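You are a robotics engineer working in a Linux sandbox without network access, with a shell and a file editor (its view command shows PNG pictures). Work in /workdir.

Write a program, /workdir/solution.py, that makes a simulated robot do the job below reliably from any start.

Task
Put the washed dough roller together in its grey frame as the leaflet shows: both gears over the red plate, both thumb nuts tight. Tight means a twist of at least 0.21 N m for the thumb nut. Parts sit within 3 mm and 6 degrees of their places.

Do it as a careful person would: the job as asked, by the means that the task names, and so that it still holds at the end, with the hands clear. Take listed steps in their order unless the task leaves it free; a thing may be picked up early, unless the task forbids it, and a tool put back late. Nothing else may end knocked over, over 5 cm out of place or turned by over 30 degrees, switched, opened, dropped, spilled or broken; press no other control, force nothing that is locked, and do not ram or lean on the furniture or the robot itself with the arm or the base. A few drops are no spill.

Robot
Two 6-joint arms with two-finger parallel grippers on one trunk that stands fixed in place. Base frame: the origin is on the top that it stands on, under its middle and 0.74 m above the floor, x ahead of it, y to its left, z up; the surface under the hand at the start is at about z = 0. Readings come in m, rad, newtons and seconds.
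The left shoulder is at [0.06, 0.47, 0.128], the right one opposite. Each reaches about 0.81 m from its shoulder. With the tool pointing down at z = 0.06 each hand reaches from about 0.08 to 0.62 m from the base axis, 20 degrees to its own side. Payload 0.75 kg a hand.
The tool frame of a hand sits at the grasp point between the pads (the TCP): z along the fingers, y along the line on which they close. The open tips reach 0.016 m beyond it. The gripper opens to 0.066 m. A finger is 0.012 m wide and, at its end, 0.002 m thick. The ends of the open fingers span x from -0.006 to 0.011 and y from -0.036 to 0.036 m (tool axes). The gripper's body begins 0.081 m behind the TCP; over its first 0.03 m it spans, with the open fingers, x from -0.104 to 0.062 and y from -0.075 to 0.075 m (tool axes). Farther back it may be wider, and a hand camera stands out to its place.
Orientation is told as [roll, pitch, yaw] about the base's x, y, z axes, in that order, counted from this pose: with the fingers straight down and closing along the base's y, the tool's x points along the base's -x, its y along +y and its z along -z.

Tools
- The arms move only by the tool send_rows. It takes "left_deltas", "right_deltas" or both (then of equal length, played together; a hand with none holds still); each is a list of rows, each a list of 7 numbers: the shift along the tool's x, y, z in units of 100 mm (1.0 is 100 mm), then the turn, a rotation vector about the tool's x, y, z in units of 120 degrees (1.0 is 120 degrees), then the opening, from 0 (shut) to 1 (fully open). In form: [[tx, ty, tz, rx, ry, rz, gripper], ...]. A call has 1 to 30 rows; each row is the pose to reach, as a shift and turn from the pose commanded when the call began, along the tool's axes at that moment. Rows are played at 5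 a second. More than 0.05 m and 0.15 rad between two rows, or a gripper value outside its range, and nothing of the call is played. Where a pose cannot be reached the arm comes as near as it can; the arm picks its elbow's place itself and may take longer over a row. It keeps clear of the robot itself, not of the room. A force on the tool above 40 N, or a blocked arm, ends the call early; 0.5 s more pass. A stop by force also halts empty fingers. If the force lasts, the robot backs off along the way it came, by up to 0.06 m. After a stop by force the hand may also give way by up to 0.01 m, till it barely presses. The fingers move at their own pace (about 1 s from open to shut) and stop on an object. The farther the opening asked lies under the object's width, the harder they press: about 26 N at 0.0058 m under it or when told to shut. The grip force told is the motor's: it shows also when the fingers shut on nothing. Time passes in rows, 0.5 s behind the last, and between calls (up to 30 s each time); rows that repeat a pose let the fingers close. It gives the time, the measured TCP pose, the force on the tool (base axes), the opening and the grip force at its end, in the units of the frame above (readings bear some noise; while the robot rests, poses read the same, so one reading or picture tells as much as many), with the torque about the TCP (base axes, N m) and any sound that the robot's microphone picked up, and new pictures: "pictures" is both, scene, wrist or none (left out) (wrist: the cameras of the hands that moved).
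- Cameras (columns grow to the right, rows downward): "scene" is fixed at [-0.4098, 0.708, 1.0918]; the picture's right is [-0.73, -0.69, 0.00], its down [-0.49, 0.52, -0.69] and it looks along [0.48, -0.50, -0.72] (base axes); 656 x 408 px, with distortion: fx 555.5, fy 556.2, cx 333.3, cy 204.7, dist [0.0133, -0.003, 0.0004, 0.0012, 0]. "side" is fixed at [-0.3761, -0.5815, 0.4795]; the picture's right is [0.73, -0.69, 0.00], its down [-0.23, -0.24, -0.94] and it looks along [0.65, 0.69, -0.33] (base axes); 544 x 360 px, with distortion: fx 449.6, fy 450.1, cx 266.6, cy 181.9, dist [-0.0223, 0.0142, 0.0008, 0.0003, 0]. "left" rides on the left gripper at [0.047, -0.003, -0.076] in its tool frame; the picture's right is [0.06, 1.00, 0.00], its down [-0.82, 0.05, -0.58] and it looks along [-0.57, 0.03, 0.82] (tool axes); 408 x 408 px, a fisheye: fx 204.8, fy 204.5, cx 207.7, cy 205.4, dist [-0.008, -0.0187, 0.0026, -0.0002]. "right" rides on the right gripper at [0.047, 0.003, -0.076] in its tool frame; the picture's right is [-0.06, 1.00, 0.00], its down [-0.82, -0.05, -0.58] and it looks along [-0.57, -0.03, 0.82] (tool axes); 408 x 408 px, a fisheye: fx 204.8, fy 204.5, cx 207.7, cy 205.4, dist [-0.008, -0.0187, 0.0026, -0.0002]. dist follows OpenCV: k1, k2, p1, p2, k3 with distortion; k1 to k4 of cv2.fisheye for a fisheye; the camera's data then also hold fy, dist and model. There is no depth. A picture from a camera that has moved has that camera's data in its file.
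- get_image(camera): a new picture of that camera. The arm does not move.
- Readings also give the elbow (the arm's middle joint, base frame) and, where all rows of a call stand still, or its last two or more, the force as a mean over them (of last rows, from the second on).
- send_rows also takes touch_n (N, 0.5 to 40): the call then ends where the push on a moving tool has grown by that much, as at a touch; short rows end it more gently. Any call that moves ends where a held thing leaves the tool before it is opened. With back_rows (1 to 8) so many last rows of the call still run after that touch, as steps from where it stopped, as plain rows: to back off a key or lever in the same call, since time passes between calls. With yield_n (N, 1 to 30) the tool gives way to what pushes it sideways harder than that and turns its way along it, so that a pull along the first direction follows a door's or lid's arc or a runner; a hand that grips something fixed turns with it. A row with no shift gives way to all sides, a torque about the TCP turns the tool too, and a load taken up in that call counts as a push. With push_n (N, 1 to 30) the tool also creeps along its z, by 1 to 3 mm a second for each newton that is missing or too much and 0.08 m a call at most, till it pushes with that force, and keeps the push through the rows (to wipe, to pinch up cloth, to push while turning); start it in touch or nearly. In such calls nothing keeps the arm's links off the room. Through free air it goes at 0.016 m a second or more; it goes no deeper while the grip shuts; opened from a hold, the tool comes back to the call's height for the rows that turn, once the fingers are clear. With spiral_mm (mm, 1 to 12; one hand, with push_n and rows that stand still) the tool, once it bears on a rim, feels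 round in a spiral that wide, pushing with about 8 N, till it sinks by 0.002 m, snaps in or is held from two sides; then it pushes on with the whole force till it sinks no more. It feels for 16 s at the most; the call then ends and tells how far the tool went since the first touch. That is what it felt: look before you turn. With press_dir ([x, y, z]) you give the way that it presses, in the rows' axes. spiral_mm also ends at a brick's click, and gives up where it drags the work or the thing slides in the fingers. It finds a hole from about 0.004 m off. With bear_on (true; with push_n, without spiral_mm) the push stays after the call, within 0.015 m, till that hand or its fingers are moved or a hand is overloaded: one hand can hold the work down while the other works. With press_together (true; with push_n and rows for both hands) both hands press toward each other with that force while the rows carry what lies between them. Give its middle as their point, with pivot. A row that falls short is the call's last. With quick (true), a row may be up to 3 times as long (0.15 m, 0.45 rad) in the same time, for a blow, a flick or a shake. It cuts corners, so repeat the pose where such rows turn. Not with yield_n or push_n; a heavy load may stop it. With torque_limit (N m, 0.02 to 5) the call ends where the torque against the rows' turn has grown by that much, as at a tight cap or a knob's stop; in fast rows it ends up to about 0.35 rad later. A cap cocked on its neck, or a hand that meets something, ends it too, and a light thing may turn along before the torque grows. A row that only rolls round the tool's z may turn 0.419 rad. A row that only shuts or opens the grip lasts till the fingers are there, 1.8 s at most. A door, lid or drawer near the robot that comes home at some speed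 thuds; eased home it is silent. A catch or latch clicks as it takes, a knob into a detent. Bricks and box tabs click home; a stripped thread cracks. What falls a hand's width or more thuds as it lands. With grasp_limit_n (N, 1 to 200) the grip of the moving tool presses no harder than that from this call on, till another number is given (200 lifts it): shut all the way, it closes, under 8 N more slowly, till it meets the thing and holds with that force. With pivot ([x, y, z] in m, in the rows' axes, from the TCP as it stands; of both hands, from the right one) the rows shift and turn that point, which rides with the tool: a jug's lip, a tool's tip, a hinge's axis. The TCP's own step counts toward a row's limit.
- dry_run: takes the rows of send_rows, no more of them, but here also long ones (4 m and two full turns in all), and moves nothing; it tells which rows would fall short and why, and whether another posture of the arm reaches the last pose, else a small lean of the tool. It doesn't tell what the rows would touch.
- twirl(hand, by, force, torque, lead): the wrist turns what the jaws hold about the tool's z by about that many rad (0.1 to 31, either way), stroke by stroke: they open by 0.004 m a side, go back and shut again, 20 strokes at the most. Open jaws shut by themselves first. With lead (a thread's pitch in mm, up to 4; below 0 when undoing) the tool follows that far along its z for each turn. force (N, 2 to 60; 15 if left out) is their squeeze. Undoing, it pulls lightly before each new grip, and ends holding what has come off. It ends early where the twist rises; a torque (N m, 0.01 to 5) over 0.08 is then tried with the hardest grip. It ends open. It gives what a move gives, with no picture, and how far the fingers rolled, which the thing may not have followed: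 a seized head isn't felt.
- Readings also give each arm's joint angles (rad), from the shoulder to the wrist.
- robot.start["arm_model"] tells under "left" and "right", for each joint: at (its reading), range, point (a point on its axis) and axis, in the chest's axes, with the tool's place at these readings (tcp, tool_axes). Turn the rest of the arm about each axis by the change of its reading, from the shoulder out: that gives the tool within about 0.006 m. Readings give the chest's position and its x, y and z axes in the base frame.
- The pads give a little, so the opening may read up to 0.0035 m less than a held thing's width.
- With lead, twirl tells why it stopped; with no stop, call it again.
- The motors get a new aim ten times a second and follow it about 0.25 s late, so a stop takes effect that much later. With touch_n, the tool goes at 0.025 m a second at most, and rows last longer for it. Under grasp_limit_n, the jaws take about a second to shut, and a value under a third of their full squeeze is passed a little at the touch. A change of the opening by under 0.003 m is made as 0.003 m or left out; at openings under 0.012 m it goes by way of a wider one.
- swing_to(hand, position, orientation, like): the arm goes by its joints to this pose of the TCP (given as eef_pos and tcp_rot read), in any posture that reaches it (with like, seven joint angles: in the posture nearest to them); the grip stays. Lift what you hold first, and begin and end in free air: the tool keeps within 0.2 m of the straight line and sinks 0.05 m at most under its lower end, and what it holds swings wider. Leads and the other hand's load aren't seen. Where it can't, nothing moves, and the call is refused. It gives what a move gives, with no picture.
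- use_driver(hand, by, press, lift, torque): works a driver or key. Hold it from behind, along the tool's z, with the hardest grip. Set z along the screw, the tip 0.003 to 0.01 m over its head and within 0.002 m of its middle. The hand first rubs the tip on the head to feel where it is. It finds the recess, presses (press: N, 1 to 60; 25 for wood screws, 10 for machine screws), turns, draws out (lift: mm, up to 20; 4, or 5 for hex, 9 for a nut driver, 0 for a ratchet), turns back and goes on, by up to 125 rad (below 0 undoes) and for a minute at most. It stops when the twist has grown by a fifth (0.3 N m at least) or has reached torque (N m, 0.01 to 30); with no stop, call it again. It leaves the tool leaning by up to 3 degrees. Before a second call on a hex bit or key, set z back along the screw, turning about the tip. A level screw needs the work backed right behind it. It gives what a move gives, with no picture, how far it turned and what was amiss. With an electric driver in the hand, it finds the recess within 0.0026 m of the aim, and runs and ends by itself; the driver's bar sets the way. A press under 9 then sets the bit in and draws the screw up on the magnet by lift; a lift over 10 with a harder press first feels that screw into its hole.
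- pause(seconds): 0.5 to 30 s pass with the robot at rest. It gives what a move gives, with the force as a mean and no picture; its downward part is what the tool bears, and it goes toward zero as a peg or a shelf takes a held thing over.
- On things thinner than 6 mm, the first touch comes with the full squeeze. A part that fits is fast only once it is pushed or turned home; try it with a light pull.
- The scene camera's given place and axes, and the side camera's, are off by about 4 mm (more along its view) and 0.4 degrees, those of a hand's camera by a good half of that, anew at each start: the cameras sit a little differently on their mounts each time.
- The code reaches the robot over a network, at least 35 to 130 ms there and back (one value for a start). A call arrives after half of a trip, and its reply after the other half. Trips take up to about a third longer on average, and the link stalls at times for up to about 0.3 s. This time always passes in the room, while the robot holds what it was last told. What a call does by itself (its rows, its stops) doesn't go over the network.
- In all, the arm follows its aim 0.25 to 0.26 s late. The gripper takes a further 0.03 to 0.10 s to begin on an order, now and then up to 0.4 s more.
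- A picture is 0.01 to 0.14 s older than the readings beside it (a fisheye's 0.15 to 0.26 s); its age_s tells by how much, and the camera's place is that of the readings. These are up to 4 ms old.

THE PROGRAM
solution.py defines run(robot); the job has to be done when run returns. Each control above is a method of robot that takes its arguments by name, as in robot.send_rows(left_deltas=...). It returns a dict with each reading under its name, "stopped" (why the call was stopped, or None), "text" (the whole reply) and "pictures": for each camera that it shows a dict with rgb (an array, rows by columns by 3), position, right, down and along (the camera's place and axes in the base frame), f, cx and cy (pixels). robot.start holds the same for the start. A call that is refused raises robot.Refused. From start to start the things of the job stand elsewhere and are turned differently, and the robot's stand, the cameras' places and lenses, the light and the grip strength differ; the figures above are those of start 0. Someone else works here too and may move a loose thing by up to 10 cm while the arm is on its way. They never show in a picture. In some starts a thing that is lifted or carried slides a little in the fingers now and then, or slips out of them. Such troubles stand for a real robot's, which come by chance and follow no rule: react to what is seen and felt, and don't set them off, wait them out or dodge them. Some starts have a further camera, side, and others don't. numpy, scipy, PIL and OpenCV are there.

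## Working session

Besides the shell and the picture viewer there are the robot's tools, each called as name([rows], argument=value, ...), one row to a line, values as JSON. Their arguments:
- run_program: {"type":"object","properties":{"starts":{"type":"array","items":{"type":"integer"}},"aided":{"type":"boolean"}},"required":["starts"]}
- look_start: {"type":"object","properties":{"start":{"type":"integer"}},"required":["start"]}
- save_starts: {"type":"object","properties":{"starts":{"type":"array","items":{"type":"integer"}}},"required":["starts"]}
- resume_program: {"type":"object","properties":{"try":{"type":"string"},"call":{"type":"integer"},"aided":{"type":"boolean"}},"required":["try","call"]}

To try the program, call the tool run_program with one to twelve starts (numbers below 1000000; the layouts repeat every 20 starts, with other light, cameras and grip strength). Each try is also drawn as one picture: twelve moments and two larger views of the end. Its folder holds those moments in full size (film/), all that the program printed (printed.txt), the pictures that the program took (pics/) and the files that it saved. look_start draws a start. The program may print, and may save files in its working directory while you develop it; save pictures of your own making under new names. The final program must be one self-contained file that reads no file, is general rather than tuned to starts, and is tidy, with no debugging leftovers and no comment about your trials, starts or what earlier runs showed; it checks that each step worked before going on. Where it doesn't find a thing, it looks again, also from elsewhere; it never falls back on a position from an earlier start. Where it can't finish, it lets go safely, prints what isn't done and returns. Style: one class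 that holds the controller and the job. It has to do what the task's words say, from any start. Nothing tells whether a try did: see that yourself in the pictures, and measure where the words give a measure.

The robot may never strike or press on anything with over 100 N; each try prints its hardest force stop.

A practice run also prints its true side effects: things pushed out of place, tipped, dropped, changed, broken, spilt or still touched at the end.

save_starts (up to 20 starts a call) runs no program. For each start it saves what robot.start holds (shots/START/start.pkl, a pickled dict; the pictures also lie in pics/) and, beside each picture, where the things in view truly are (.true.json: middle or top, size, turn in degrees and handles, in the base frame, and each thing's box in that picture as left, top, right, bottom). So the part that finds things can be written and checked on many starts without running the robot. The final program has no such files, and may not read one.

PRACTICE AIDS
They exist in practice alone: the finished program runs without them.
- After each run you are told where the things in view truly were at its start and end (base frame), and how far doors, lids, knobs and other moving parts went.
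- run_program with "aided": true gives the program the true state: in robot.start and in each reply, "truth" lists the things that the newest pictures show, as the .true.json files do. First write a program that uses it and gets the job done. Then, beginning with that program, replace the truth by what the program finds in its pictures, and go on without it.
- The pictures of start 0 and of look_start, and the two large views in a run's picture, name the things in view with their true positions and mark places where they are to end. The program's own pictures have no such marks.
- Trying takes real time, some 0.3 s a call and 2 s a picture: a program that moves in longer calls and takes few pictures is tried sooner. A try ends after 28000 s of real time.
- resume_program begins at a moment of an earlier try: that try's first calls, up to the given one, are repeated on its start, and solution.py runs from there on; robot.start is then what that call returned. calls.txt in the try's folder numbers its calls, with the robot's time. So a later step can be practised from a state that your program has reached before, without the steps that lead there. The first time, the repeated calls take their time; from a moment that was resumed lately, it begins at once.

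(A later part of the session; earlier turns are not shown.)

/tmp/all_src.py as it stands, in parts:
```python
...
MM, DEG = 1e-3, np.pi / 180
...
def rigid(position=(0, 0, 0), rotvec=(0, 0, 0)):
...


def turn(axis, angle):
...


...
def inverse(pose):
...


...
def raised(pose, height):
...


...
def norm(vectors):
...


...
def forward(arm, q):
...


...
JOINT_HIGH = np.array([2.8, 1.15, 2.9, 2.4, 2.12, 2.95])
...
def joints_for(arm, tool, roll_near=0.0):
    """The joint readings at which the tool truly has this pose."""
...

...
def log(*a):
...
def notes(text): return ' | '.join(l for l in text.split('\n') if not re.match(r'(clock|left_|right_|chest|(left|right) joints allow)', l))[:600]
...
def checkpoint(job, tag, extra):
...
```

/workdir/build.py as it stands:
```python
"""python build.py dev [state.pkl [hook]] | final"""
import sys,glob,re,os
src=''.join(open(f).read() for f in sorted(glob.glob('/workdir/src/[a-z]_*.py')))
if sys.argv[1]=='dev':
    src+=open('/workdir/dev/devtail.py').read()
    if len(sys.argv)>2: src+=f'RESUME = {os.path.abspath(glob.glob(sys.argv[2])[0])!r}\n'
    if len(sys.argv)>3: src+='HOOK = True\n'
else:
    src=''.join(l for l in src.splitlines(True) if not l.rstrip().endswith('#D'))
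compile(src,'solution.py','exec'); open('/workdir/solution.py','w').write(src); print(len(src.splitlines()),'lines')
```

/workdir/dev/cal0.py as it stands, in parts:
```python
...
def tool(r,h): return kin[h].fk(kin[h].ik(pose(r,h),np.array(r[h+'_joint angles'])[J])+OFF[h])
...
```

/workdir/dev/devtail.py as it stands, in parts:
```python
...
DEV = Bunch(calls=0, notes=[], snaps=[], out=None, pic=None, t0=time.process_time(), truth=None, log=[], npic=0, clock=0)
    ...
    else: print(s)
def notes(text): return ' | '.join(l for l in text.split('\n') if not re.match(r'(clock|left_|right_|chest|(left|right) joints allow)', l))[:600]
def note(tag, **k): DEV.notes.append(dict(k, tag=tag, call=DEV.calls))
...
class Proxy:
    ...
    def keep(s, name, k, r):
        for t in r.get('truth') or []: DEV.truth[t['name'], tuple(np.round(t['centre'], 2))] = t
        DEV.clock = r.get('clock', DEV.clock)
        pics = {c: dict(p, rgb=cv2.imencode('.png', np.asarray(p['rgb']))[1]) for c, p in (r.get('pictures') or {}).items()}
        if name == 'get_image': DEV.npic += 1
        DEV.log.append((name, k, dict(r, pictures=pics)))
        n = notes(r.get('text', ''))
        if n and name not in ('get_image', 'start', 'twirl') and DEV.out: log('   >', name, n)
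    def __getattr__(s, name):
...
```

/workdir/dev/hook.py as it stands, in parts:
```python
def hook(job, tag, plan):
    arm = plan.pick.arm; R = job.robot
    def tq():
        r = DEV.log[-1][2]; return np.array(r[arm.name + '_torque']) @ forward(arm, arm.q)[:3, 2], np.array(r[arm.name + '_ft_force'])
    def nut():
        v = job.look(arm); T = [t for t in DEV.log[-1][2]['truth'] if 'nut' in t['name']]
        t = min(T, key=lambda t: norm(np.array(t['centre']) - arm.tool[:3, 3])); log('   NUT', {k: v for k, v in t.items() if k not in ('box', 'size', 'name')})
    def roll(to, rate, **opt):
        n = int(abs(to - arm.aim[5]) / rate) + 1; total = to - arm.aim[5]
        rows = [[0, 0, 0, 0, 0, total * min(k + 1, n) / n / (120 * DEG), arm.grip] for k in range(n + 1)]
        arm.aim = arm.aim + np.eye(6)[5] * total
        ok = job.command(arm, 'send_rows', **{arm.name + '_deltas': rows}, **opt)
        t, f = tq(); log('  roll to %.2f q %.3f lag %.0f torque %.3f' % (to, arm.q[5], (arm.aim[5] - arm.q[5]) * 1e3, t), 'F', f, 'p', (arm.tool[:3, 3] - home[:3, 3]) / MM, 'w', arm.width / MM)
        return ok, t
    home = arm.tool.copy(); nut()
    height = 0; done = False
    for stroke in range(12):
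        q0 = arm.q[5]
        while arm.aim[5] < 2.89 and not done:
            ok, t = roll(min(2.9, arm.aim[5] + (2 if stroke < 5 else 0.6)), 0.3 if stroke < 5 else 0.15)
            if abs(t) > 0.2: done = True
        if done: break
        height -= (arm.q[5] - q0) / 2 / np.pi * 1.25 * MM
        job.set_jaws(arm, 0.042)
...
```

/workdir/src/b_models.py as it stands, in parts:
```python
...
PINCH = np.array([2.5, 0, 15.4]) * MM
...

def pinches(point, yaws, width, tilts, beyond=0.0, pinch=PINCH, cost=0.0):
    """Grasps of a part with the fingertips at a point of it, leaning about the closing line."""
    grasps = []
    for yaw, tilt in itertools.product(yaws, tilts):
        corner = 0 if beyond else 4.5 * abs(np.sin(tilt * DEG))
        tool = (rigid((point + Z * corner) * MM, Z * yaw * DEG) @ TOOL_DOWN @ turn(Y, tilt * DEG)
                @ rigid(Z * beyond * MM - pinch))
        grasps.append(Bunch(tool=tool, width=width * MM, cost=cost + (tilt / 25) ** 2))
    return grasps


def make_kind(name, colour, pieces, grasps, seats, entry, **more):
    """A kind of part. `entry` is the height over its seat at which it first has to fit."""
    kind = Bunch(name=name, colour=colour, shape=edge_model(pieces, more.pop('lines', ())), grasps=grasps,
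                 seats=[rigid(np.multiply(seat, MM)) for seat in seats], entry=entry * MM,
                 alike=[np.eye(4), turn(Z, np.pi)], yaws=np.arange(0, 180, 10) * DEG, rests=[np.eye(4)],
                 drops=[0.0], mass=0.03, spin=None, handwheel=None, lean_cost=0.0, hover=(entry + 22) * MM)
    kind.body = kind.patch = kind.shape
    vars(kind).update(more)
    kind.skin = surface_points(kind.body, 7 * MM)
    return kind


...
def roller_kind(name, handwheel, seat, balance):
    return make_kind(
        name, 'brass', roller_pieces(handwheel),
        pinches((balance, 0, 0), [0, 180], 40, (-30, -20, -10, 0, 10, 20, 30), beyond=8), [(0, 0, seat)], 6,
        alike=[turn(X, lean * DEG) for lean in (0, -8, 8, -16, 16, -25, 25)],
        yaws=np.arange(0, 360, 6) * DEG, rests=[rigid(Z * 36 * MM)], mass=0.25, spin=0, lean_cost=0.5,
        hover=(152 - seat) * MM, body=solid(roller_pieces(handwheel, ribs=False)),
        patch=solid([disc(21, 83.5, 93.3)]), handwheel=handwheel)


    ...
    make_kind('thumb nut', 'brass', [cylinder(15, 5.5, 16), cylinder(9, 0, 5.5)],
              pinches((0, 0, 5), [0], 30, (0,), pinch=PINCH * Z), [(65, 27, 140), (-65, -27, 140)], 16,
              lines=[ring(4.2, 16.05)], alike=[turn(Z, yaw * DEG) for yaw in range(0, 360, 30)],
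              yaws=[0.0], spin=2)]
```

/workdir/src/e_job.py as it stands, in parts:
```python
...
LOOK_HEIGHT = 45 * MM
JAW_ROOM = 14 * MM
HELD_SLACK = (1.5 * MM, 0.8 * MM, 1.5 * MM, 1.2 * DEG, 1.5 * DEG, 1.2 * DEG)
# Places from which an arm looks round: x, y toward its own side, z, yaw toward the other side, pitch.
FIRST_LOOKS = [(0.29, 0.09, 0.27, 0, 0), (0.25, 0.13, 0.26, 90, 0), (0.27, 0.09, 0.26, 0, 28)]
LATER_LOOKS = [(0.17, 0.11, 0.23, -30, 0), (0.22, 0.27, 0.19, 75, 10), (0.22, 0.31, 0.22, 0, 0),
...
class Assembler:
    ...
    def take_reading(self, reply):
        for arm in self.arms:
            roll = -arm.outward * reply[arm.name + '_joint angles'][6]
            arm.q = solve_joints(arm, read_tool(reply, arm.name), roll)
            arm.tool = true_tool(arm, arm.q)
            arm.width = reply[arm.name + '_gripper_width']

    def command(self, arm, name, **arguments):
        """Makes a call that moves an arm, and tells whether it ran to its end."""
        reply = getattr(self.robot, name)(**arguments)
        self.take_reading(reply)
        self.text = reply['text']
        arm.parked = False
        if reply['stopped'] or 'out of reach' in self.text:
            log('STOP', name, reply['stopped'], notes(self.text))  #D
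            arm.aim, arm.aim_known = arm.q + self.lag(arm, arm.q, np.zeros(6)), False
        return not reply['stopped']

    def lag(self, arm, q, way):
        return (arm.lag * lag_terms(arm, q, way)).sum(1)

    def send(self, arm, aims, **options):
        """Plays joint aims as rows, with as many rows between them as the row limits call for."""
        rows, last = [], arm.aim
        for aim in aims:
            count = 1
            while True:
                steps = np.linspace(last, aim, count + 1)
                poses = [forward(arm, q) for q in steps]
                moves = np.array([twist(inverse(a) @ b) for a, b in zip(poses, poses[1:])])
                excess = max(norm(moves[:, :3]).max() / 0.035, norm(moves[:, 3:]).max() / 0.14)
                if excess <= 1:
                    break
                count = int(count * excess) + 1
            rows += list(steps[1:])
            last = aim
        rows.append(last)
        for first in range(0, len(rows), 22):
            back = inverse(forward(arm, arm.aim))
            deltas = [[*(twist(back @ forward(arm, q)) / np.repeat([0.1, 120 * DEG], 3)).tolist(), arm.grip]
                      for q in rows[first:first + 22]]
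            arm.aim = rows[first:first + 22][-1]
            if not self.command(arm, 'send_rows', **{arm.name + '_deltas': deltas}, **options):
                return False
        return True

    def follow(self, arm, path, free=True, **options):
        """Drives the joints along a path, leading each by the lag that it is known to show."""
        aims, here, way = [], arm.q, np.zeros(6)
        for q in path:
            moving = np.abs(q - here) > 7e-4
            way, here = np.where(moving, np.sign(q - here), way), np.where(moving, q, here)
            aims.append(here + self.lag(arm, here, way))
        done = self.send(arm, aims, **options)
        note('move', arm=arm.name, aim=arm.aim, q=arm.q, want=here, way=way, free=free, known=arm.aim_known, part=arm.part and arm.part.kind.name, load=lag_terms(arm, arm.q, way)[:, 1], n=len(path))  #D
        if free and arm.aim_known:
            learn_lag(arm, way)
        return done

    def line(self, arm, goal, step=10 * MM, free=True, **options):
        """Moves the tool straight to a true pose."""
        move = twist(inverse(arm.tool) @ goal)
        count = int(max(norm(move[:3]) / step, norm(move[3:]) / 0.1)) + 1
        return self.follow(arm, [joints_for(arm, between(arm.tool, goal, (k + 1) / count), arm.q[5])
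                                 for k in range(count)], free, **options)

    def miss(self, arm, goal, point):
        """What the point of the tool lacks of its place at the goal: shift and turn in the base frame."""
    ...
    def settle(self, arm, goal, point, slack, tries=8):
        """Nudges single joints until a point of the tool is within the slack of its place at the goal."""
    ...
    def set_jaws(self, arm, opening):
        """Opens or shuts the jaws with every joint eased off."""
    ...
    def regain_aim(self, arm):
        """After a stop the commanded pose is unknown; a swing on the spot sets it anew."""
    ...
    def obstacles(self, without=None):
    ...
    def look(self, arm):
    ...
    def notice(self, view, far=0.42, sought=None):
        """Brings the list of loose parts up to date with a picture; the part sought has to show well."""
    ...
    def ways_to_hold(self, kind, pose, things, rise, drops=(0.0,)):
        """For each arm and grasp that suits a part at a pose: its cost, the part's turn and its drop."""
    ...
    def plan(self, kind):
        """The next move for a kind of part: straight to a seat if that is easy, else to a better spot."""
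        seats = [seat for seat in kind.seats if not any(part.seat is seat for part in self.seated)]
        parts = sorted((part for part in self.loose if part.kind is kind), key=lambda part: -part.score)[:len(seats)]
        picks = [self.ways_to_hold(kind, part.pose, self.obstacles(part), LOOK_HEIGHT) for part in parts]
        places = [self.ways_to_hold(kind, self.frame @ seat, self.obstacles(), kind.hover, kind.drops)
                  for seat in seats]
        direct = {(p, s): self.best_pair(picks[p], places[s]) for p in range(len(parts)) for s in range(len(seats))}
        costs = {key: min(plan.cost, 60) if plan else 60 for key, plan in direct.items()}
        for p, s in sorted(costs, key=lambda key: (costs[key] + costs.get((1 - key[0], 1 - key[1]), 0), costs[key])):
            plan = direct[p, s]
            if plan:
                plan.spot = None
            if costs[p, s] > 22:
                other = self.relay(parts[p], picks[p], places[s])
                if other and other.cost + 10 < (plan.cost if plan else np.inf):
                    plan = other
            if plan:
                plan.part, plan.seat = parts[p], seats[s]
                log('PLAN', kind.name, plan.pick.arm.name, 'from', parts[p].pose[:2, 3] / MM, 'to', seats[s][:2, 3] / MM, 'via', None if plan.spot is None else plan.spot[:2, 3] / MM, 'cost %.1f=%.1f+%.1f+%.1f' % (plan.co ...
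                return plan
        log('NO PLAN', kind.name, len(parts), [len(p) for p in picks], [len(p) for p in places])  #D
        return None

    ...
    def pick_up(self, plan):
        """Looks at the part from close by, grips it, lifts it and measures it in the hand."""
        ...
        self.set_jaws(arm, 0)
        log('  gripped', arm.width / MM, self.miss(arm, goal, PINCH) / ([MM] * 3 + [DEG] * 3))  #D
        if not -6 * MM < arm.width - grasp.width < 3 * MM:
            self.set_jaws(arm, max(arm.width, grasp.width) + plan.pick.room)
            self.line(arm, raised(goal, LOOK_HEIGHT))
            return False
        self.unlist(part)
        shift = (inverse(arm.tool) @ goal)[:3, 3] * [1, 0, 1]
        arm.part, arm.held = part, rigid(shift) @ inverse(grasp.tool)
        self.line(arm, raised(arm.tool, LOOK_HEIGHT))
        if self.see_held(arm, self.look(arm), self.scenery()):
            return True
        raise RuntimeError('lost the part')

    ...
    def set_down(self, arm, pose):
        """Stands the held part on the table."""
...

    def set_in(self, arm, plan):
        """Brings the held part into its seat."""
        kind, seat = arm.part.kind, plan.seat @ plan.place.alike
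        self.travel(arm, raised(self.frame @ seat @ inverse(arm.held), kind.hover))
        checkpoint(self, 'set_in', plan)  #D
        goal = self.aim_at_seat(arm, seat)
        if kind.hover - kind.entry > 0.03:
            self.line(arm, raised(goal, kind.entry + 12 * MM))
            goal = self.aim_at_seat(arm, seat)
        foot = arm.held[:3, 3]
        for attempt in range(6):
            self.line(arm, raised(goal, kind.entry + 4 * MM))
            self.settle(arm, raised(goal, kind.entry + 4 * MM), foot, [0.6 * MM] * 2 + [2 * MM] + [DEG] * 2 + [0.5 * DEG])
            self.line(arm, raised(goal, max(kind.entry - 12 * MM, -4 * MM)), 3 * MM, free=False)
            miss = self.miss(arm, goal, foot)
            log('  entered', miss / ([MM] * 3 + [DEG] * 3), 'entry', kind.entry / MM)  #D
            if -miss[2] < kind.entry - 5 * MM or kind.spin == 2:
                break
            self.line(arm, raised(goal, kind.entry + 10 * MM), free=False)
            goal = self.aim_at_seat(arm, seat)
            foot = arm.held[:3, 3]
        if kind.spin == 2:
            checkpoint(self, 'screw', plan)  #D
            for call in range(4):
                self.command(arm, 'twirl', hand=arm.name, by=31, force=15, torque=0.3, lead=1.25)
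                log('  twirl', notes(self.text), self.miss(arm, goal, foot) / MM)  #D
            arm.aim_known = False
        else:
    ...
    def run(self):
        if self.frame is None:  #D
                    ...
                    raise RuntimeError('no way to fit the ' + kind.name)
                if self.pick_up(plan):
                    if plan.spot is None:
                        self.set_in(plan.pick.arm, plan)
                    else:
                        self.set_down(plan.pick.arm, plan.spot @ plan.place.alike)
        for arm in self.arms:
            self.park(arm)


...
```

View /workdir/v/a.png

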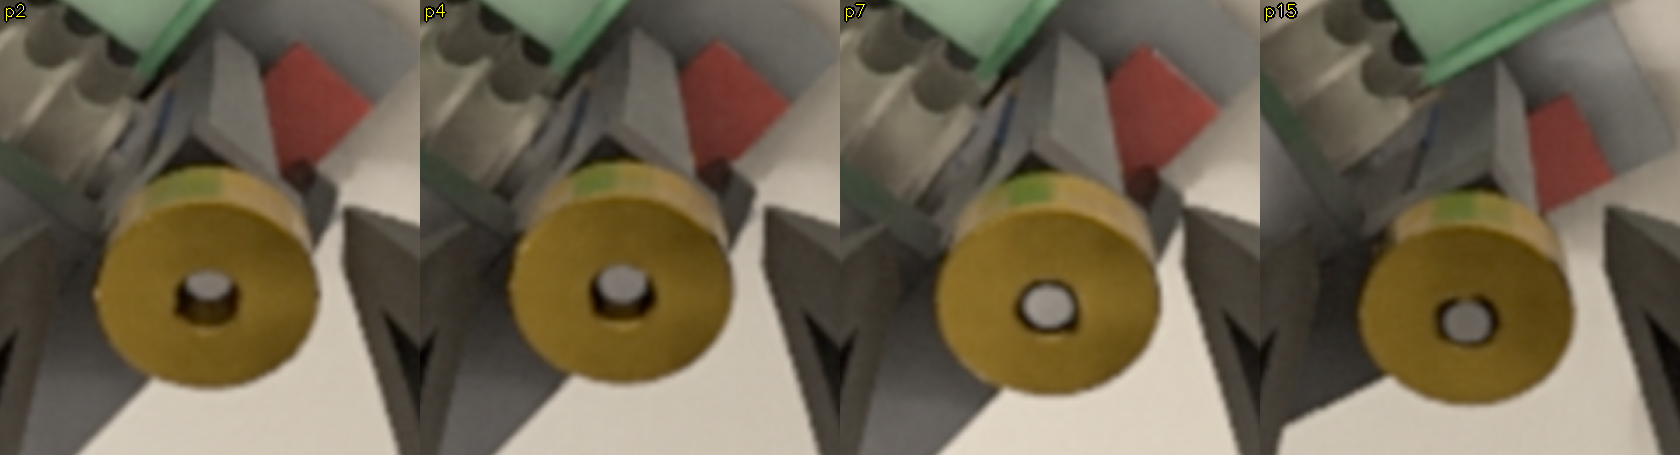

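```bash
cd /workdir && python - <<'E'
p='src/b_models.py'; s=open(p).read()
s=s.replace('''def pinches(point, yaws, width, tilts, beyond=0.0, pinch=PINCH, cost=0.0):
    """Grasps of a part with the fingertips at a point of it, leaning about the closing line."""''','''def pinches(point, yaws, width, tilts, beyond=0.0, pinch=PINCH, cost=0.0, seats=True):
    """Grasps of a part with the fingertips at a point of it, leaning about the closing line."""''')
s=s.replace("grasps.append(Bunch(tool=tool, width=width * MM, cost=cost + (tilt / 25) ** 2))","grasps.append(Bunch(tool=tool, width=width * MM, cost=cost + (tilt / 25) ** 2, seats=seats))")
s=s.replace('''              pinches((0, 0, 5), [0], 30, (0,), pinch=PINCH * Z), [(65, 27, 140), (-65, -27, 140)], 16,
''','''              [grasp for tilt in (0, 2, -2, 4, -4, 6, -6) for grasp in
               pinches((0, 0, 4), [0], 28, [tilt], pinch=PINCH * Z, cost=abs(tilt))]
              + pinches((0, 0, 4), [0], 28, (-40, -30, -15, 15, 30, 40), seats=False),
              [(65, 27, 140), (-65, -27, 140)], 16,
''')
s=s.replace("yaws=[0.0], spin=2)]","yaws=[0.0], pitch=1.25 * MM)]").replace("mass=0.25, spin=0,","mass=0.25,").replace("mass=0.03, spin=None,","mass=0.03, pitch=None,")
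open(p,'w').write(s)

p='src/e_job.py'; s=open(p).read()
s=s.replace("""            arm.width = reply[arm.name + '_gripper_width']
""","""            arm.width = reply[arm.name + '_gripper_width']
            arm.torque = -forward(arm, arm.q)[:3, 2] @ reply[arm.name + '_torque']
""")
s=s.replace("""        self.text = reply['text']
        arm.parked = False
        if reply['stopped'] or 'out of reach' in self.text:
            log('STOP', name, reply['stopped'], notes(self.text))  #D
            arm.aim, arm.aim_known = arm.q + self.lag(arm, arm.q, np.zeros(6)), False
""","""        arm.parked = False
        if reply['stopped'] or 'out of reach' in reply['text']:
            log('STOP', name, notes(reply['text']), 'at', arm.tool[:3, 3] / MM, 'w', arm.width / MM)  #D
            arm.aim, arm.aim_known = arm.q + self.lag(arm, arm.q, np.zeros(6)), False
        if arm.part and arm.width < 0.3 * arm.grasp.width:
            raise InterruptedError('the part has slipped out of the fingers')
""")
s=s.replace("def send(self, arm, aims, **options):","def send(self, arm, aims, pace=0.14):")
s=s.replace("norm(moves[:, 3:]).max() / 0.14)","norm(moves[:, 3:]).max() / pace)")
s=s.replace("**{arm.name + '_deltas': deltas}, **options):","**{arm.name + '_deltas': deltas}):")
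s=s.replace("def follow(self, arm, path, free=True, **options):","def follow(self, arm, path, free=True):").replace("self.send(arm, aims, **options)","self.send(arm, aims)")
s=s.replace("free=True, **options):","free=True):").replace("for k in range(count)], free, **options)","for k in range(count)], free)")
s=s.replace("""        places = [self.ways_to_hold(kind, self.frame @ seat, self.obstacles(), kind.hover, kind.drops)
                  for seat in seats]
""","""        places = [self.ways_to_hold(kind, self.frame @ seat, self.obstacles(), kind.hover, kind.drops)
                  for seat in seats]
        places = [{key: way for key, way in ways.items() if way.grasp.seats} for ways in places]
""")
s=s.replace("arm.part, arm.held = part, rigid(shift) @ inverse(grasp.tool)","arm.part, arm.grasp, arm.held = part, grasp, rigid(shift) @ inverse(grasp.tool)")
s=s.replace("raise RuntimeError('lost the part')","raise InterruptedError('the part is not to be seen in the fingers')")
s=s.replace("if -miss[2] < kind.entry - 5 * MM or kind.spin == 2:","if -miss[2] < kind.entry - 5 * MM:")
old=s[s.index("        if kind.spin == 2:"):s.index("        else:\n            outward")]
s=s.replace(old,"""        if kind.pitch:
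            checkpoint(self, 'screw', plan)  #D
            self.screw_down(arm, goal, kind.pitch)
""")
s=s.replace("""    def set_in(self, arm, plan):""",'''    def screw_down(self, arm, goal, pitch):
        """Runs the held nut down its stud stroke by stroke, and returns the twist that it took."""
        part, foot, end = arm.part, arm.held[:3, 3], JOINT_HIGH[5]
        height = -self.miss(arm, goal, foot)[2]
        running, rise, hardest, strained = [], 0.0, 0.0, 0.0
        for stroke in range(18):
            while arm.aim[5] < end - 0.01 and hardest < TWIST and strained < 3:
                step = min(end - arm.aim[5], 1.5 if height > 3.5 * MM else 0.3 if rise < 0.05 else 0.06)
                if not self.send(arm, [arm.aim + step * ROLL], 0.3):
                    break
                height -= step * pitch / (2 * np.pi)
                rise = arm.torque - np.median(running or arm.torque)
                if rise < 0.05:
                    running.append(arm.torque)
                else:
                    hardest, strained = max(hardest, rise), strained + step * (rise > 0.12)
                    log('  rise', round(rise, 3), 'h', height / MM, 'w', arm.width / MM, 'q', round(arm.q[5], 2))  #D
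            if hardest >= TWIST or strained >= 3:
                break
            arm.part, rise = None, 0.0
            self.set_jaws(arm, arm.grasp.width + JAW_ROOM)
            self.regain_aim(arm)
            self.send(arm, [arm.aim - (end + arm.aim[5]) * ROLL], 0.4)
            grip = raised(goal, max(height, 0)) @ turn(Z, -end - joints_for(arm, goal)[5])
            self.settle(arm, grip, np.zeros(3), [0.8 * MM] * 2 + [1.3 * MM] + [DEG] * 2 + [5 * DEG], 4)
            self.set_jaws(arm, 0)
            arm.part = part
        log('  screwed', round(hardest, 3), 'base', round(np.median(running), 3), 'h', height / MM, 'strokes', stroke + 1, 'strained', round(strained, 2))  #D
        return hardest

    def set_in(self, arm, plan):''')
s=s.replace("JAW_ROOM = 14 * MM\n","JAW_ROOM = 14 * MM\nROLL = np.eye(6)[5]\nTWIST = 0.29\n")
s=s.replace("""                if self.pick_up(plan):
                    if plan.spot is None:
                        self.set_in(plan.pick.arm, plan)
                    else:
                        self.set_down(plan.pick.arm, plan.spot @ plan.place.alike)
""","""                arm = plan.pick.arm
                try:
                    if self.pick_up(plan):
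                        if plan.spot is None:
                            self.set_in(arm, plan)
                        else:
                            self.set_down(arm, plan.spot @ plan.place.alike)
                except InterruptedError as error:
                    log('SLIP', error, arm.part.kind.name, (arm.tool @ arm.held)[:3, 3] / MM)  #D
                    checkpoint(self, 'slip', plan)  #D
                    arm.part, arm.grip = None, 1.0
                    self.regain_aim(arm)
                    self.line(arm, raised(arm.tool, 0.02))
                    self.notice(self.look(arm))
""")
open(p,'w').write(s)
E
cat dev/t18.py; cd dev; python t18.py 0 1 2 4 5 16 2>&1 | cut -c1-170 | grep -i "nut\|NO\|^[0-9]"
```

```text
from lib import *
FR=pickle.load(open('frames.pkl','rb'))
def world(n):
    st=shot(n)
    class R: start=st
    job=Assembler(R()); f=FR[n]
    f=f[:2,3] if np.ndim(f)==2 else f[:2]
    job.frame=rigid([f[0],f[1],0],[0,0,-np.pi/2]); job.leaflet=rigid([f[0]+.21,f[1]+.01,0],[0,0,-np.pi/2])
    for t in truth(n):
        if 'leaflet' in t['name']: job.leaflet=rigid([*t['centre'][:2],0],Z*t['yaw']*DEG)@rigid(-Y*.0945)
        if 'rest' in t['name']: job.rest=rigid([*t['centre'][:2],0],Z*t['yaw']*DEG)
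        for k in STEPS:
            if k.name==t['name']: job.loose.append(Bunch(kind=k,pose=rigid(t['centre'],Z*t['yaw']*DEG)@rigid(-k.shape.centre),score=1))
    return job
if __name__=='__main__':
  import lib
  lib.log=lambda *a:None
  for n in map(int,sys.argv[1:]):
    job=world(n); out=[]; t=time.time()
    for k in STEPS:
        o=[]
        for i in range(6):
            if not job.wanting(k): break
            p=job.plan(k)
            if not p: o.append('NONE' if any(q.kind is k for q in job.loose) else '?'); break
            o.append('%s%s%d/%d'%('r' if p.spot is not None else '',p.pick.arm.name[0].upper(),p.pick.cost,p.place.cost))
            if p.spot is not None: p.part.pose=p.spot; continue
            job.loose=[q for q in job.loose if q is not p.part]; p.part.pose=job.frame@p.seat; p.part.seat=p.seat; job.seated.append(p.part)
        out.append(' '.join(o))
    print(n,np.round(job.frame[:2,3]*1e3),' | '.join(out),'%.0fs'%(time.time()-t),flush=True)
0 [ 282.   16.] R0/6 rL1/0 L0/6 | L0/8 | R0/4 L0/3 | L0/0 | L0/4 R0/5 | L0/0 R0/2 | R11/0 | R0/0 L2/0 12s
1 [318. -74.] R0/3 R0/7 | rL0/0 R0/8 | R0/4 L0/3 | L0/5 | R0/4 R0/5 | L0/0 R0/0 | R5/0 | R0/1 rL0/0 R0/3 13s
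2 [ 316.   85.] L0/6 R3/6 | L0/8 | L0/2 R0/3 | L0/0 | R0/5 rR0/0 L0/4 | R0/0 L1/1 | L0/0 | L0/1 rR0/0 L0/7 10s
4 [ 339.   85.] R0/8 rR0/0 L0/6 | L0/8 | L0/2 R0/4 | L0/0 | L0/3 R0/5 | R0/0 L0/0 | NONE | L0/0 rR0/0 L0/3 10s
5 [322. -79.] R0/7 R0/9 | NONE | R0/0 R0/0 | L0/7 | R0/4 R0/5 | L0/0 R0/0 | R1/0 | R0/1 L0/9 7s
16 [ 224.   23.] R0/7 R2/14 | L0/8 | R0/4 L0/2 | L0/0 | L0/4 R0/5 | L0/0 R0/1 | L0/0 | R0/1 L0/0 10s
```

```bash
cd /workdir && python - <<'E'
p='dev/t18.py'; s=open(p).read()
s=s.replace("    job.frame=rigid([f[0]","    f=[min((.22,.27,.32),key=lambda v:abs(v-f[0])),min((-.08,-.03,.02,.07),key=lambda v:abs(v-f[1]))]\n    job.frame=rigid([f[0]")
open(p,'w').write(s)
p='dev/devtail.py'; s=open(p).read()
s=s.replace("r'(clock|left_|right_|chest|","r'(clock|left_|right_|chest|stops so far|")
s=s.replace("if n and name not in ('get_image', 'start', 'twirl') and DEV.out","if n and name not in ('get_image', 'start') and not r.get('stopped') and DEV.out")
open(p,'w').write(s)
E
python build.py dev
```

```text
1527 lines
```

run_program(starts=[1,2,3,4,5,6,7,17], aided=true)

```text
start 1: the program ran to its end; ended at 1155 s after 787 calls; force stops 0; side effects: none; picture: runs/011_start1/film.png
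truly, at the start (base frame, m): lower bearing block middle [0.429, -0.408, 0.009], turned 68.0 degrees; lower bearing block middle [0.437, -0.259, 0.009], turned -22.0 degrees; middle bearing block middle [0.213, 0.01, 0.021], turned -27.0 degrees; middle bearing block middle [0.158, -0.122, 0.021], turned 82.0 degrees; upper bearing block middle [0.203, -0.24, 0.019], turned -141.0 degrees; upper bearing block middle [0.373, -0.267, 0.019], turned 29.0 degrees; handwheel roller middle [0.32, 0.164, 0.036], turned -91.0 degrees; plain roller middle [0.41, 0.17, 0.036], turned -92.0 degrees; dough chute middle [0.52, 0.22, 0.017], turned 25.0 degrees; dough chute middle [0.336, -0.372, 0.017], turned 3.0 degrees; bridge bar middle [0.453, -0.03, 0.006], turned -86.0 degrees; thumb nut middle [0.654, 0.224, 0.008], turned -63.0 degrees; thumb nut middle [0.24, -0.344, 0.008], turned 150.0 degrees; roller rest middle [0.365, 0.177, 0.02], turned -91.0 degrees
truly, at the end (base frame, m): lower bearing block middle [0.32, -0.145, 0.039], turned -91.0 degrees; lower bearing block middle [0.32, -0.015, 0.039], turned 90.0 degrees; middle bearing block middle [0.32, -0.015, 0.069], turned 90.0 degrees; middle bearing block middle [0.319, -0.145, 0.069], turned -90.0 degrees; upper bearing block middle [0.32, -0.145, 0.108], turned 90.0 degrees; upper bearing block middle [0.32, -0.015, 0.108], turned -90.0 degrees; handwheel roller middle [0.32, -0.094, 0.048], turned -90.0 degrees; plain roller middle [0.32, -0.087, 0.089], turned -90.0 degrees; dough chute middle [0.267, -0.08, 0.063], turned 90.0 degrees; dough chute middle [0.373, -0.081, 0.063], turned -90.0 degrees; bridge bar middle [0.321, -0.08, 0.134], turned -90.0 degrees; thumb nut middle [0.293, -0.015,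 0.155], turned 86.0 degrees; thumb nut middle [0.347, -0.145, 0.154], turned 27.0 degrees; roller rest middle [0.364, 0.177, 0.02], turned -92.0 degrees
calls 787 pics 89 cpu 56

start 2: the program ran to its end; ended at 1067 s after 778 calls; force stops 0; side effects: none; picture: runs/011_start2/film.png
truly, at the start (base frame, m): lower bearing block middle [0.352, -0.111, 0.009], turned 27.0 degrees; lower bearing block middle [0.245, -0.1, 0.009], turned -8.0 degrees; middle bearing block middle [0.088, -0.039, 0.021], turned -107.0 degrees; middle bearing block middle [0.411, -0.106, 0.021], turned -154.0 degrees; upper bearing block middle [0.266, -0.247, 0.019], turned -35.0 degrees; upper bearing block middle [0.358, -0.189, 0.019], turned -81.0 degrees; handwheel roller middle [0.215, 0.35, 0.036], turned -93.0 degrees; plain roller middle [0.305, 0.354, 0.036], turned -93.0 degrees; dough chute middle [0.439, 0.259, 0.017], turned 62.0 degrees; dough chute middle [0.485, -0.132, 0.017], turned -96.0 degrees; bridge bar middle [0.468, 0.103, 0.006], turned 87.0 degrees; thumb nut middle [0.585, 0.378, 0.008], turned 162.0 degrees; thumb nut middle [0.431, -0.032, 0.008], turned 71.0 degrees; roller rest middle [0.259, 0.362, 0.02], turned -93.0 degrees; dough roller leaflet middle [0.631, 0.064, 0.133], turned -90.0 degrees
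truly, at the end (base frame, m): lower bearing block middle [0.32, 0.005, 0.039], turned 90.0 degrees; lower bearing block middle [0.32, 0.135, 0.039], turned -90.0 degrees; middle bearing block middle [0.32, 0.135, 0.069], turned -90.0 degrees; middle bearing block middle [0.32, 0.005, 0.074], turned 90.0 degrees; upper bearing block middle [0.32, 0.005, 0.114], turned 90.0 degrees; upper bearing block middle [0.32, 0.135, 0.108], turned -90.0 degrees; handwheel roller middle [0.32, 0.054, 0.048], turned -90.0 degrees; plain roller middle [0.32, 0.065, 0.092], turned -90.0 degrees; dough chute middle [0.373, 0.07, 0.063], turned -90.0 degrees; dough chute middle [0.267, 0.07, 0.063], turned -90.0 degrees; bridge bar middle [0.32, 0.07, 0.137], turned -91.0 degrees; thumb nut middle [0.293, 0.135, 0.155], turned -74.0 degrees; thumb nut middle [0.347, 0.005, 0.155], turned -54.0 degrees; roller rest middle [0.259, 0.362, 0.02], turned -93.0 degrees
calls 778 pics 74 cpu 52

start 3: the program ran to its end; ended at 1043 s after 769 calls; force stops 0; side effects: none; picture: runs/011_start3/film.png
truly, at the start (base frame, m): lower bearing block middle [0.313, -0.215, 0.009], turned 159.0 degrees; lower bearing block middle [0.277, -0.104, 0.009], turned 33.0 degrees; middle bearing block middle [0.166, -0.255, 0.021], turned 127.0 degrees; middle bearing block middle [0.465, -0.201, 0.021], turned -140.0 degrees; upper bearing block middle [0.031, -0.115, 0.019], turned 81.0 degrees; upper bearing block middle [0.44, -0.324, 0.019], turned -35.0 degrees; handwheel roller middle [0.245, 0.337, 0.036], turned -86.0 degrees; plain roller middle [0.334, 0.352, 0.036], turned -86.0 degrees; dough chute middle [0.54, 0.402, 0.017], turned 51.0 degrees;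 dough chute middle [0.366, -0.122, 0.017], turned -94.0 degrees; bridge bar middle [0.356, 0.033, 0.006], turned -95.0 degrees; thumb nut middle [0.057, 0.344, 0.008], turned -13.0 degrees; thumb nut middle [0.247, -0.235, 0.008], turned 80.0 degrees; dough roller leaflet middle [0.523, 0.071, 0.133], turned -88.0 degrees; roller rest middle [0.288, 0.355, 0.02], turned -86.0 degrees
truly, at the end (base frame, m): lower bearing block middle [0.22, 0.005, 0.039], turned 90.0 degrees; lower bearing block middle [0.22, 0.135, 0.039], turned -90.0 degrees; middle bearing block middle [0.22, 0.005, 0.069], turned 90.0 degrees; middle bearing block middle [0.22, 0.135, 0.069], turned -90.0 degrees; upper bearing block middle [0.22, 0.135, 0.108], turned 90.0 degrees; upper bearing block middle [0.22, 0.005, 0.108], turned -90.0 degrees; handwheel roller middle [0.22, 0.055, 0.048], turned -90.0 degrees; plain roller middle [0.221, 0.063, 0.089], turned -90.0 degrees; dough chute middle [0.273, 0.07, 0.063], turned -90.0 degrees; dough chute middle [0.167, 0.07, 0.063], turned -89.0 degrees; bridge bar middle [0.22, 0.07, 0.134], turned -91.0 degrees; thumb nut middle [0.193, 0.135, 0.155], turned -175.0 degrees; thumb nut middle [0.247, 0.005, 0.155], turned 5.0 degrees; roller rest middle [0.288, 0.355, 0.02], turned -86.0 degrees
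calls 769 pics 71 cpu 55

start 4: the program ran to its end; ended at 1021 s after 744 calls; force stops 0; side effects: none; picture: runs/011_start4/film.png
truly, at the start (base frame, m): lower bearing block middle [0.488, -0.216, 0.009], turned -167.0 degrees; lower bearing block middle [0.428, -0.063, 0.009], turned 136.0 degrees; middle bearing block middle [0.298, -0.106, 0.021], turned 111.0 degrees; middle bearing block middle [0.171, -0.063, 0.021], turned 45.0 degrees; upper bearing block middle [0.095, -0.135, 0.019], turned -59.0 degrees; upper bearing block middle [0.446, -0.156, 0.019], turned -102.0 degrees; handwheel roller middle [0.283, 0.366, 0.036], turned -90.0 degrees; plain roller middle [0.373, 0.375, 0.036], turned -90.0 degrees; dough chute middle [0.55, 0.451, 0.017], turned 69.0 degrees; dough chute middle [0.465, -0.323, 0.017], turned -117.0 degrees; bridge bar middle [0.452, 0.062, 0.006], turned -92.0 degrees; thumb nut middle [0.149, 0.242, 0.008], turned -83.0 degrees; thumb nut middle [0.564, -0.159, 0.008], turned -35.0 degrees; dough roller leaflet middle [0.631, 0.105, 0.133], turned -91.0 degrees; roller rest middle [0.327, 0.381, 0.02], turned -90.0 degrees
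truly, at the end (base frame, m): lower bearing block middle [0.32, 0.005, 0.039], turned 90.0 degrees; lower bearing block middle [0.32, 0.135, 0.039], turned -90.0 degrees; middle bearing block middle [0.32, 0.005, 0.069], turned 90.0 degrees; middle bearing block middle [0.32, 0.135, 0.069], turned -90.0 degrees; upper bearing block middle [0.32, 0.005, 0.108], turned -90.0 degrees; handwheel roller middle [0.32, 0.055, 0.048], turned -90.0 degrees; plain roller middle [0.32, 0.064, 0.089], turned -90.0 degrees; dough chute middle [0.373, 0.07, 0.063], turned -90.0 degrees; dough chute middle [0.267, 0.07, 0.063], turned 90.0 degrees; bridge bar middle [0.319, 0.069, 0.134], turned -90.0 degrees; thumb nut middle [0.347, 0.005, 0.155], turned 59.0 degrees; thumb nut middle [0.293, 0.135, 0.155], turned -168.0 degrees; roller rest middle [0.328, 0.381, 0.02], turned -90.0 degrees
calls 744 pics 68 cpu 55

start 5: the program ran to its end; ended at 209 s after 107 calls; force stops 0; side effects: none; picture: runs/011_start5/film.png
truly, at the start (base frame, m): lower bearing block middle [0.23, -0.327, 0.009], turned 158.0 degrees; lower bearing block middle [0.464, -0.49, 0.009], turned -113.0 degrees; middle bearing block middle [0.463, -0.402, 0.021], turned -66.0 degrees; middle bearing block middle [0.194, -0.188, 0.021], turned -125.0 degrees; upper bearing block middle [0.552, -0.362, 0.019], turned -59.0 degrees; upper bearing block middle [0.373, -0.406, 0.019], turned 140.0 degrees; handwheel roller middle [0.163, 0.159, 0.036], turned -89.0 degrees; plain roller middle [0.253, 0.168, 0.036], turned -89.0 degrees; dough chute middle [0.516, 0.231, 0.017], turned -38.0 degrees; dough chute middle [0.369, -0.302, 0.017], turned 163.0 degrees; bridge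 bar middle [0.461, -0.034, 0.006], turned -89.0 degrees; thumb nut middle [0.461, 0.139, 0.008], turned 4.0 degrees; thumb nut middle [0.133, -0.287, 0.008], turned -146.0 degrees; roller rest middle [0.207, 0.174, 0.02], turned -89.0 degrees
truly, at the end (base frame, m): lower bearing block middle [0.32, -0.015, 0.039], turned 90.0 degrees; lower bearing block middle [0.32, -0.145, 0.039], turned 90.0 degrees; middle bearing block middle [0.463, -0.402, 0.021], turned -66.0 degrees; middle bearing block middle [0.194, -0.188, 0.021], turned -125.0 degrees; upper bearing block middle [0.552, -0.362, 0.019], turned -59.0 degrees; upper bearing block middle [0.373, -0.406, 0.019], turned 140.0 degrees; handwheel roller middle [0.163, 0.159, 0.036], turned -89.0 degrees; plain roller middle [0.253, 0.168, 0.036], turned -89.0 degrees; dough chute middle [0.516, 0.231, 0.017], turned -38.0 degrees; dough chute middle [0.369, -0.302, 0.017], turned 163.0 degrees; bridge bar middle [0.461, -0.034, 0.006], turned -89.0 degrees; thumb nut middle [0.461, 0.139, 0.008], turned 4.0 degrees; thumb nut middle [0.133, -0.287, 0.008], turned -146.0 degrees; roller rest middle [0.207, 0.174, 0.02], turned -89.0 degrees
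Traceback (most recent call last):
  File "solution.py", line 1521, in run
    job.run()
    ~~~~~~~^^
  File "solution.py", line 1426, in run
    raise RuntimeError('no way to fit the ' + kind.name)
RuntimeError: no way to fit the handwheel roller

calls 107 pics 34 cpu 26

start 6: the program ran to its end; ended at 962 s after 693 calls; force stops 0; side effects: none; picture: runs/011_start6/film.png
truly, at the start (base frame, m): lower bearing block middle [0.545, -0.217, 0.009], turned -103.0 degrees; lower bearing block middle [0.429, -0.181, 0.009], turned -144.0 degrees; middle bearing block middle [0.29, -0.11, 0.021], turned 128.0 degrees; middle bearing block middle [0.16, 0.083, 0.021], turned -41.0 degrees; upper bearing block middle [0.214, -0.084, 0.019], turned 46.0 degrees; upper bearing block middle [0.55, -0.298, 0.019], turned 37.0 degrees; handwheel roller middle [0.269, 0.346, 0.036], turned -68.0 degrees; plain roller middle [0.349, 0.388, 0.036], turned -68.0 degrees; dough chute middle [0.522, 0.35, 0.017], turned 115.0 degrees; dough chute middle [0.277, -0.217, 0.017], turned 71.0 degrees; bridge bar middle [0.458, 0.164, 0.006], turned -102.0 degrees; thumb nut middle [0.504, 0.489, 0.008], turned 16.0 degrees; thumb nut middle [0.368, -0.214, 0.008], turned -148.0 degrees; dough roller leaflet middle [0.634, 0.07, 0.133], turned -90.0 degrees; roller rest middle [0.305, 0.376, 0.02], turned -68.0 degrees
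truly, at the end (base frame, m): lower bearing block middle [0.32, 0.135, 0.039], turned 90.0 degrees; lower bearing block middle [0.32, 0.005, 0.039], turned -90.0 degrees; middle bearing block middle [0.32, 0.005, 0.069], turned 89.0 degrees; middle bearing block middle [0.32, 0.135, 0.069], turned 90.0 degrees; upper bearing block middle [0.32, 0.135, 0.108], turned -90.0 degrees; upper bearing block middle [0.32, 0.005, 0.108], turned 90.0 degrees; handwheel roller middle [0.32, 0.055, 0.048], turned -90.0 degrees; plain roller middle [0.32, 0.064, 0.089], turned -90.0 degrees; dough chute middle [0.373, 0.07, 0.063], turned 90.0 degrees; dough chute middle [0.267, 0.07, 0.063], turned -89.0 degrees; bridge bar middle [0.32, 0.07, 0.134], turned 90.0 degrees; thumb nut middle [0.293, 0.135, 0.155], turned 148.0 degrees; thumb nut middle [0.347, 0.005, 0.155], turned 86.0 degrees; roller rest middle [0.306, 0.377, 0.02], turned -68.0 degrees
calls 693 pics 62 cpu 43

start 7: the program ran to its end; ended at 1089 s after 781 calls; force stops 0; side effects: none; picture: runs/011_start7/film.png
truly, at the start (base frame, m): lower bearing block middle [0.199, 0.103, 0.009], turned 121.0 degrees; lower bearing block middle [0.173, -0.054, 0.009], turned 27.0 degrees; middle bearing block middle [0.415, -0.209, 0.021], turned -71.0 degrees; middle bearing block middle [0.431, -0.352, 0.021], turned 172.0 degrees; upper bearing block middle [0.358, 0.147, 0.019], turned 25.0 degrees; upper bearing block middle [0.635, -0.249, 0.019], turned 36.0 degrees; handwheel roller middle [0.329, 0.341, 0.036], turned -126.0 degrees; plain roller middle [0.407, 0.295, 0.036], turned -126.0 degrees; dough chute middle [0.448, 0.14, 0.017], turned 180.0 degrees; dough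 chute middle [0.318, -0.298, 0.017], turned -77.0 degrees; bridge bar middle [0.456, 0.018, 0.006], turned -87.0 degrees; thumb nut middle [0.58, 0.316, 0.008], turned 82.0 degrees; thumb nut middle [0.2, -0.141, 0.008], turned 66.0 degrees; dough roller leaflet middle [0.62, 0.026, 0.133], turned -90.0 degrees; roller rest middle [0.374, 0.327, 0.02], turned -126.0 degrees
truly, at the end (base frame, m): lower bearing block middle [0.32, 0.085, 0.039], turned -90.0 degrees; lower bearing block middle [0.32, -0.045, 0.039], turned -90.0 degrees; middle bearing block middle [0.32, 0.085, 0.069], turned 90.0 degrees; middle bearing block middle [0.32, -0.045, 0.069], turned 90.0 degrees; upper bearing block middle [0.32, 0.085, 0.108], turned 90.0 degrees; upper bearing block middle [0.32, -0.045, 0.108], turned -90.0 degrees; handwheel roller middle [0.32, 0.005, 0.048], turned -90.0 degrees; plain roller middle [0.321, 0.014, 0.089], turned -90.0 degrees; dough chute middle [0.373, 0.02, 0.063], turned 90.0 degrees; dough chute middle [0.267, 0.02, 0.063], turned 90.0 degrees; bridge bar middle [0.319, 0.021, 0.134], turned -90.0 degrees; thumb nut middle [0.293, 0.085, 0.155], turned 146.0 degrees; thumb nut middle [0.347, -0.045, 0.154], turned -56.0 degrees; roller rest middle [0.372, 0.328, 0.02], turned -126.0 degrees
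calls 781 pics 70 cpu 69

start 17: the program ran to its end; ended at 1043 s after 739 calls; force stops 0; side effects: none; picture: runs/011_start17/film.png
truly, at the start (base frame, m): lower bearing block middle [0.094, -0.059, 0.009], turned 155.0 degrees; lower bearing block middle [0.252, -0.35, 0.009], turned -124.0 degrees; middle bearing block middle [0.403, -0.393, 0.021], turned 141.0 degrees; middle bearing block middle [0.292, -0.407, 0.021], turned -86.0 degrees; upper bearing block middle [0.394, -0.231, 0.019], turned 105.0 degrees; upper bearing block middle [0.509, -0.325, 0.019], turned 180.0 degrees; handwheel roller middle [0.142, 0.249, 0.036], turned -116.0 degrees; plain roller middle [0.227, 0.217, 0.036], turned -116.0 degrees; dough chute middle [0.468, 0.383, 0.017], turned -117.0 degrees; dough chute middle [0.187, -0.219, 0.017], turned 173.0 degrees; bridge bar middle [0.414, -0.019, 0.006], turned 81.0 degrees; thumb nut middle [0.456, 0.258, 0.008], turned 19.0 degrees; thumb nut middle [0.335, -0.319, 0.008], turned -7.0 degrees; roller rest middle [0.188, 0.243, 0.02], turned -116.0 degrees
truly, at the end (base frame, m): lower bearing block middle [0.27, -0.095, 0.039], turned -91.0 degrees; lower bearing block middle [0.27, 0.035, 0.039], turned -90.0 degrees; middle bearing block middle [0.27, 0.035, 0.069], turned 90.0 degrees; middle bearing block middle [0.27, -0.095, 0.069], turned 90.0 degrees; upper bearing block middle [0.27, -0.095, 0.108], turned 91.0 degrees; upper bearing block middle [0.271, 0.035, 0.108], turned 90.0 degrees; handwheel roller middle [0.27, -0.045, 0.048], turned -90.0 degrees; plain roller middle [0.27, -0.037, 0.089], turned -90.0 degrees; dough chute middle [0.217, -0.03, 0.063], turned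 89.0 degrees; dough chute middle [0.323, -0.03, 0.063], turned -90.0 degrees; bridge bar middle [0.27, -0.03, 0.134], turned 90.0 degrees; thumb nut middle [0.243, 0.035, 0.155], turned 140.0 degrees; thumb nut middle [0.297, -0.095, 0.154], turned -144.0 degrees; roller rest middle [0.189, 0.242, 0.02], turned -116.0 degrees
calls 739 pics 74 cpu 50
```

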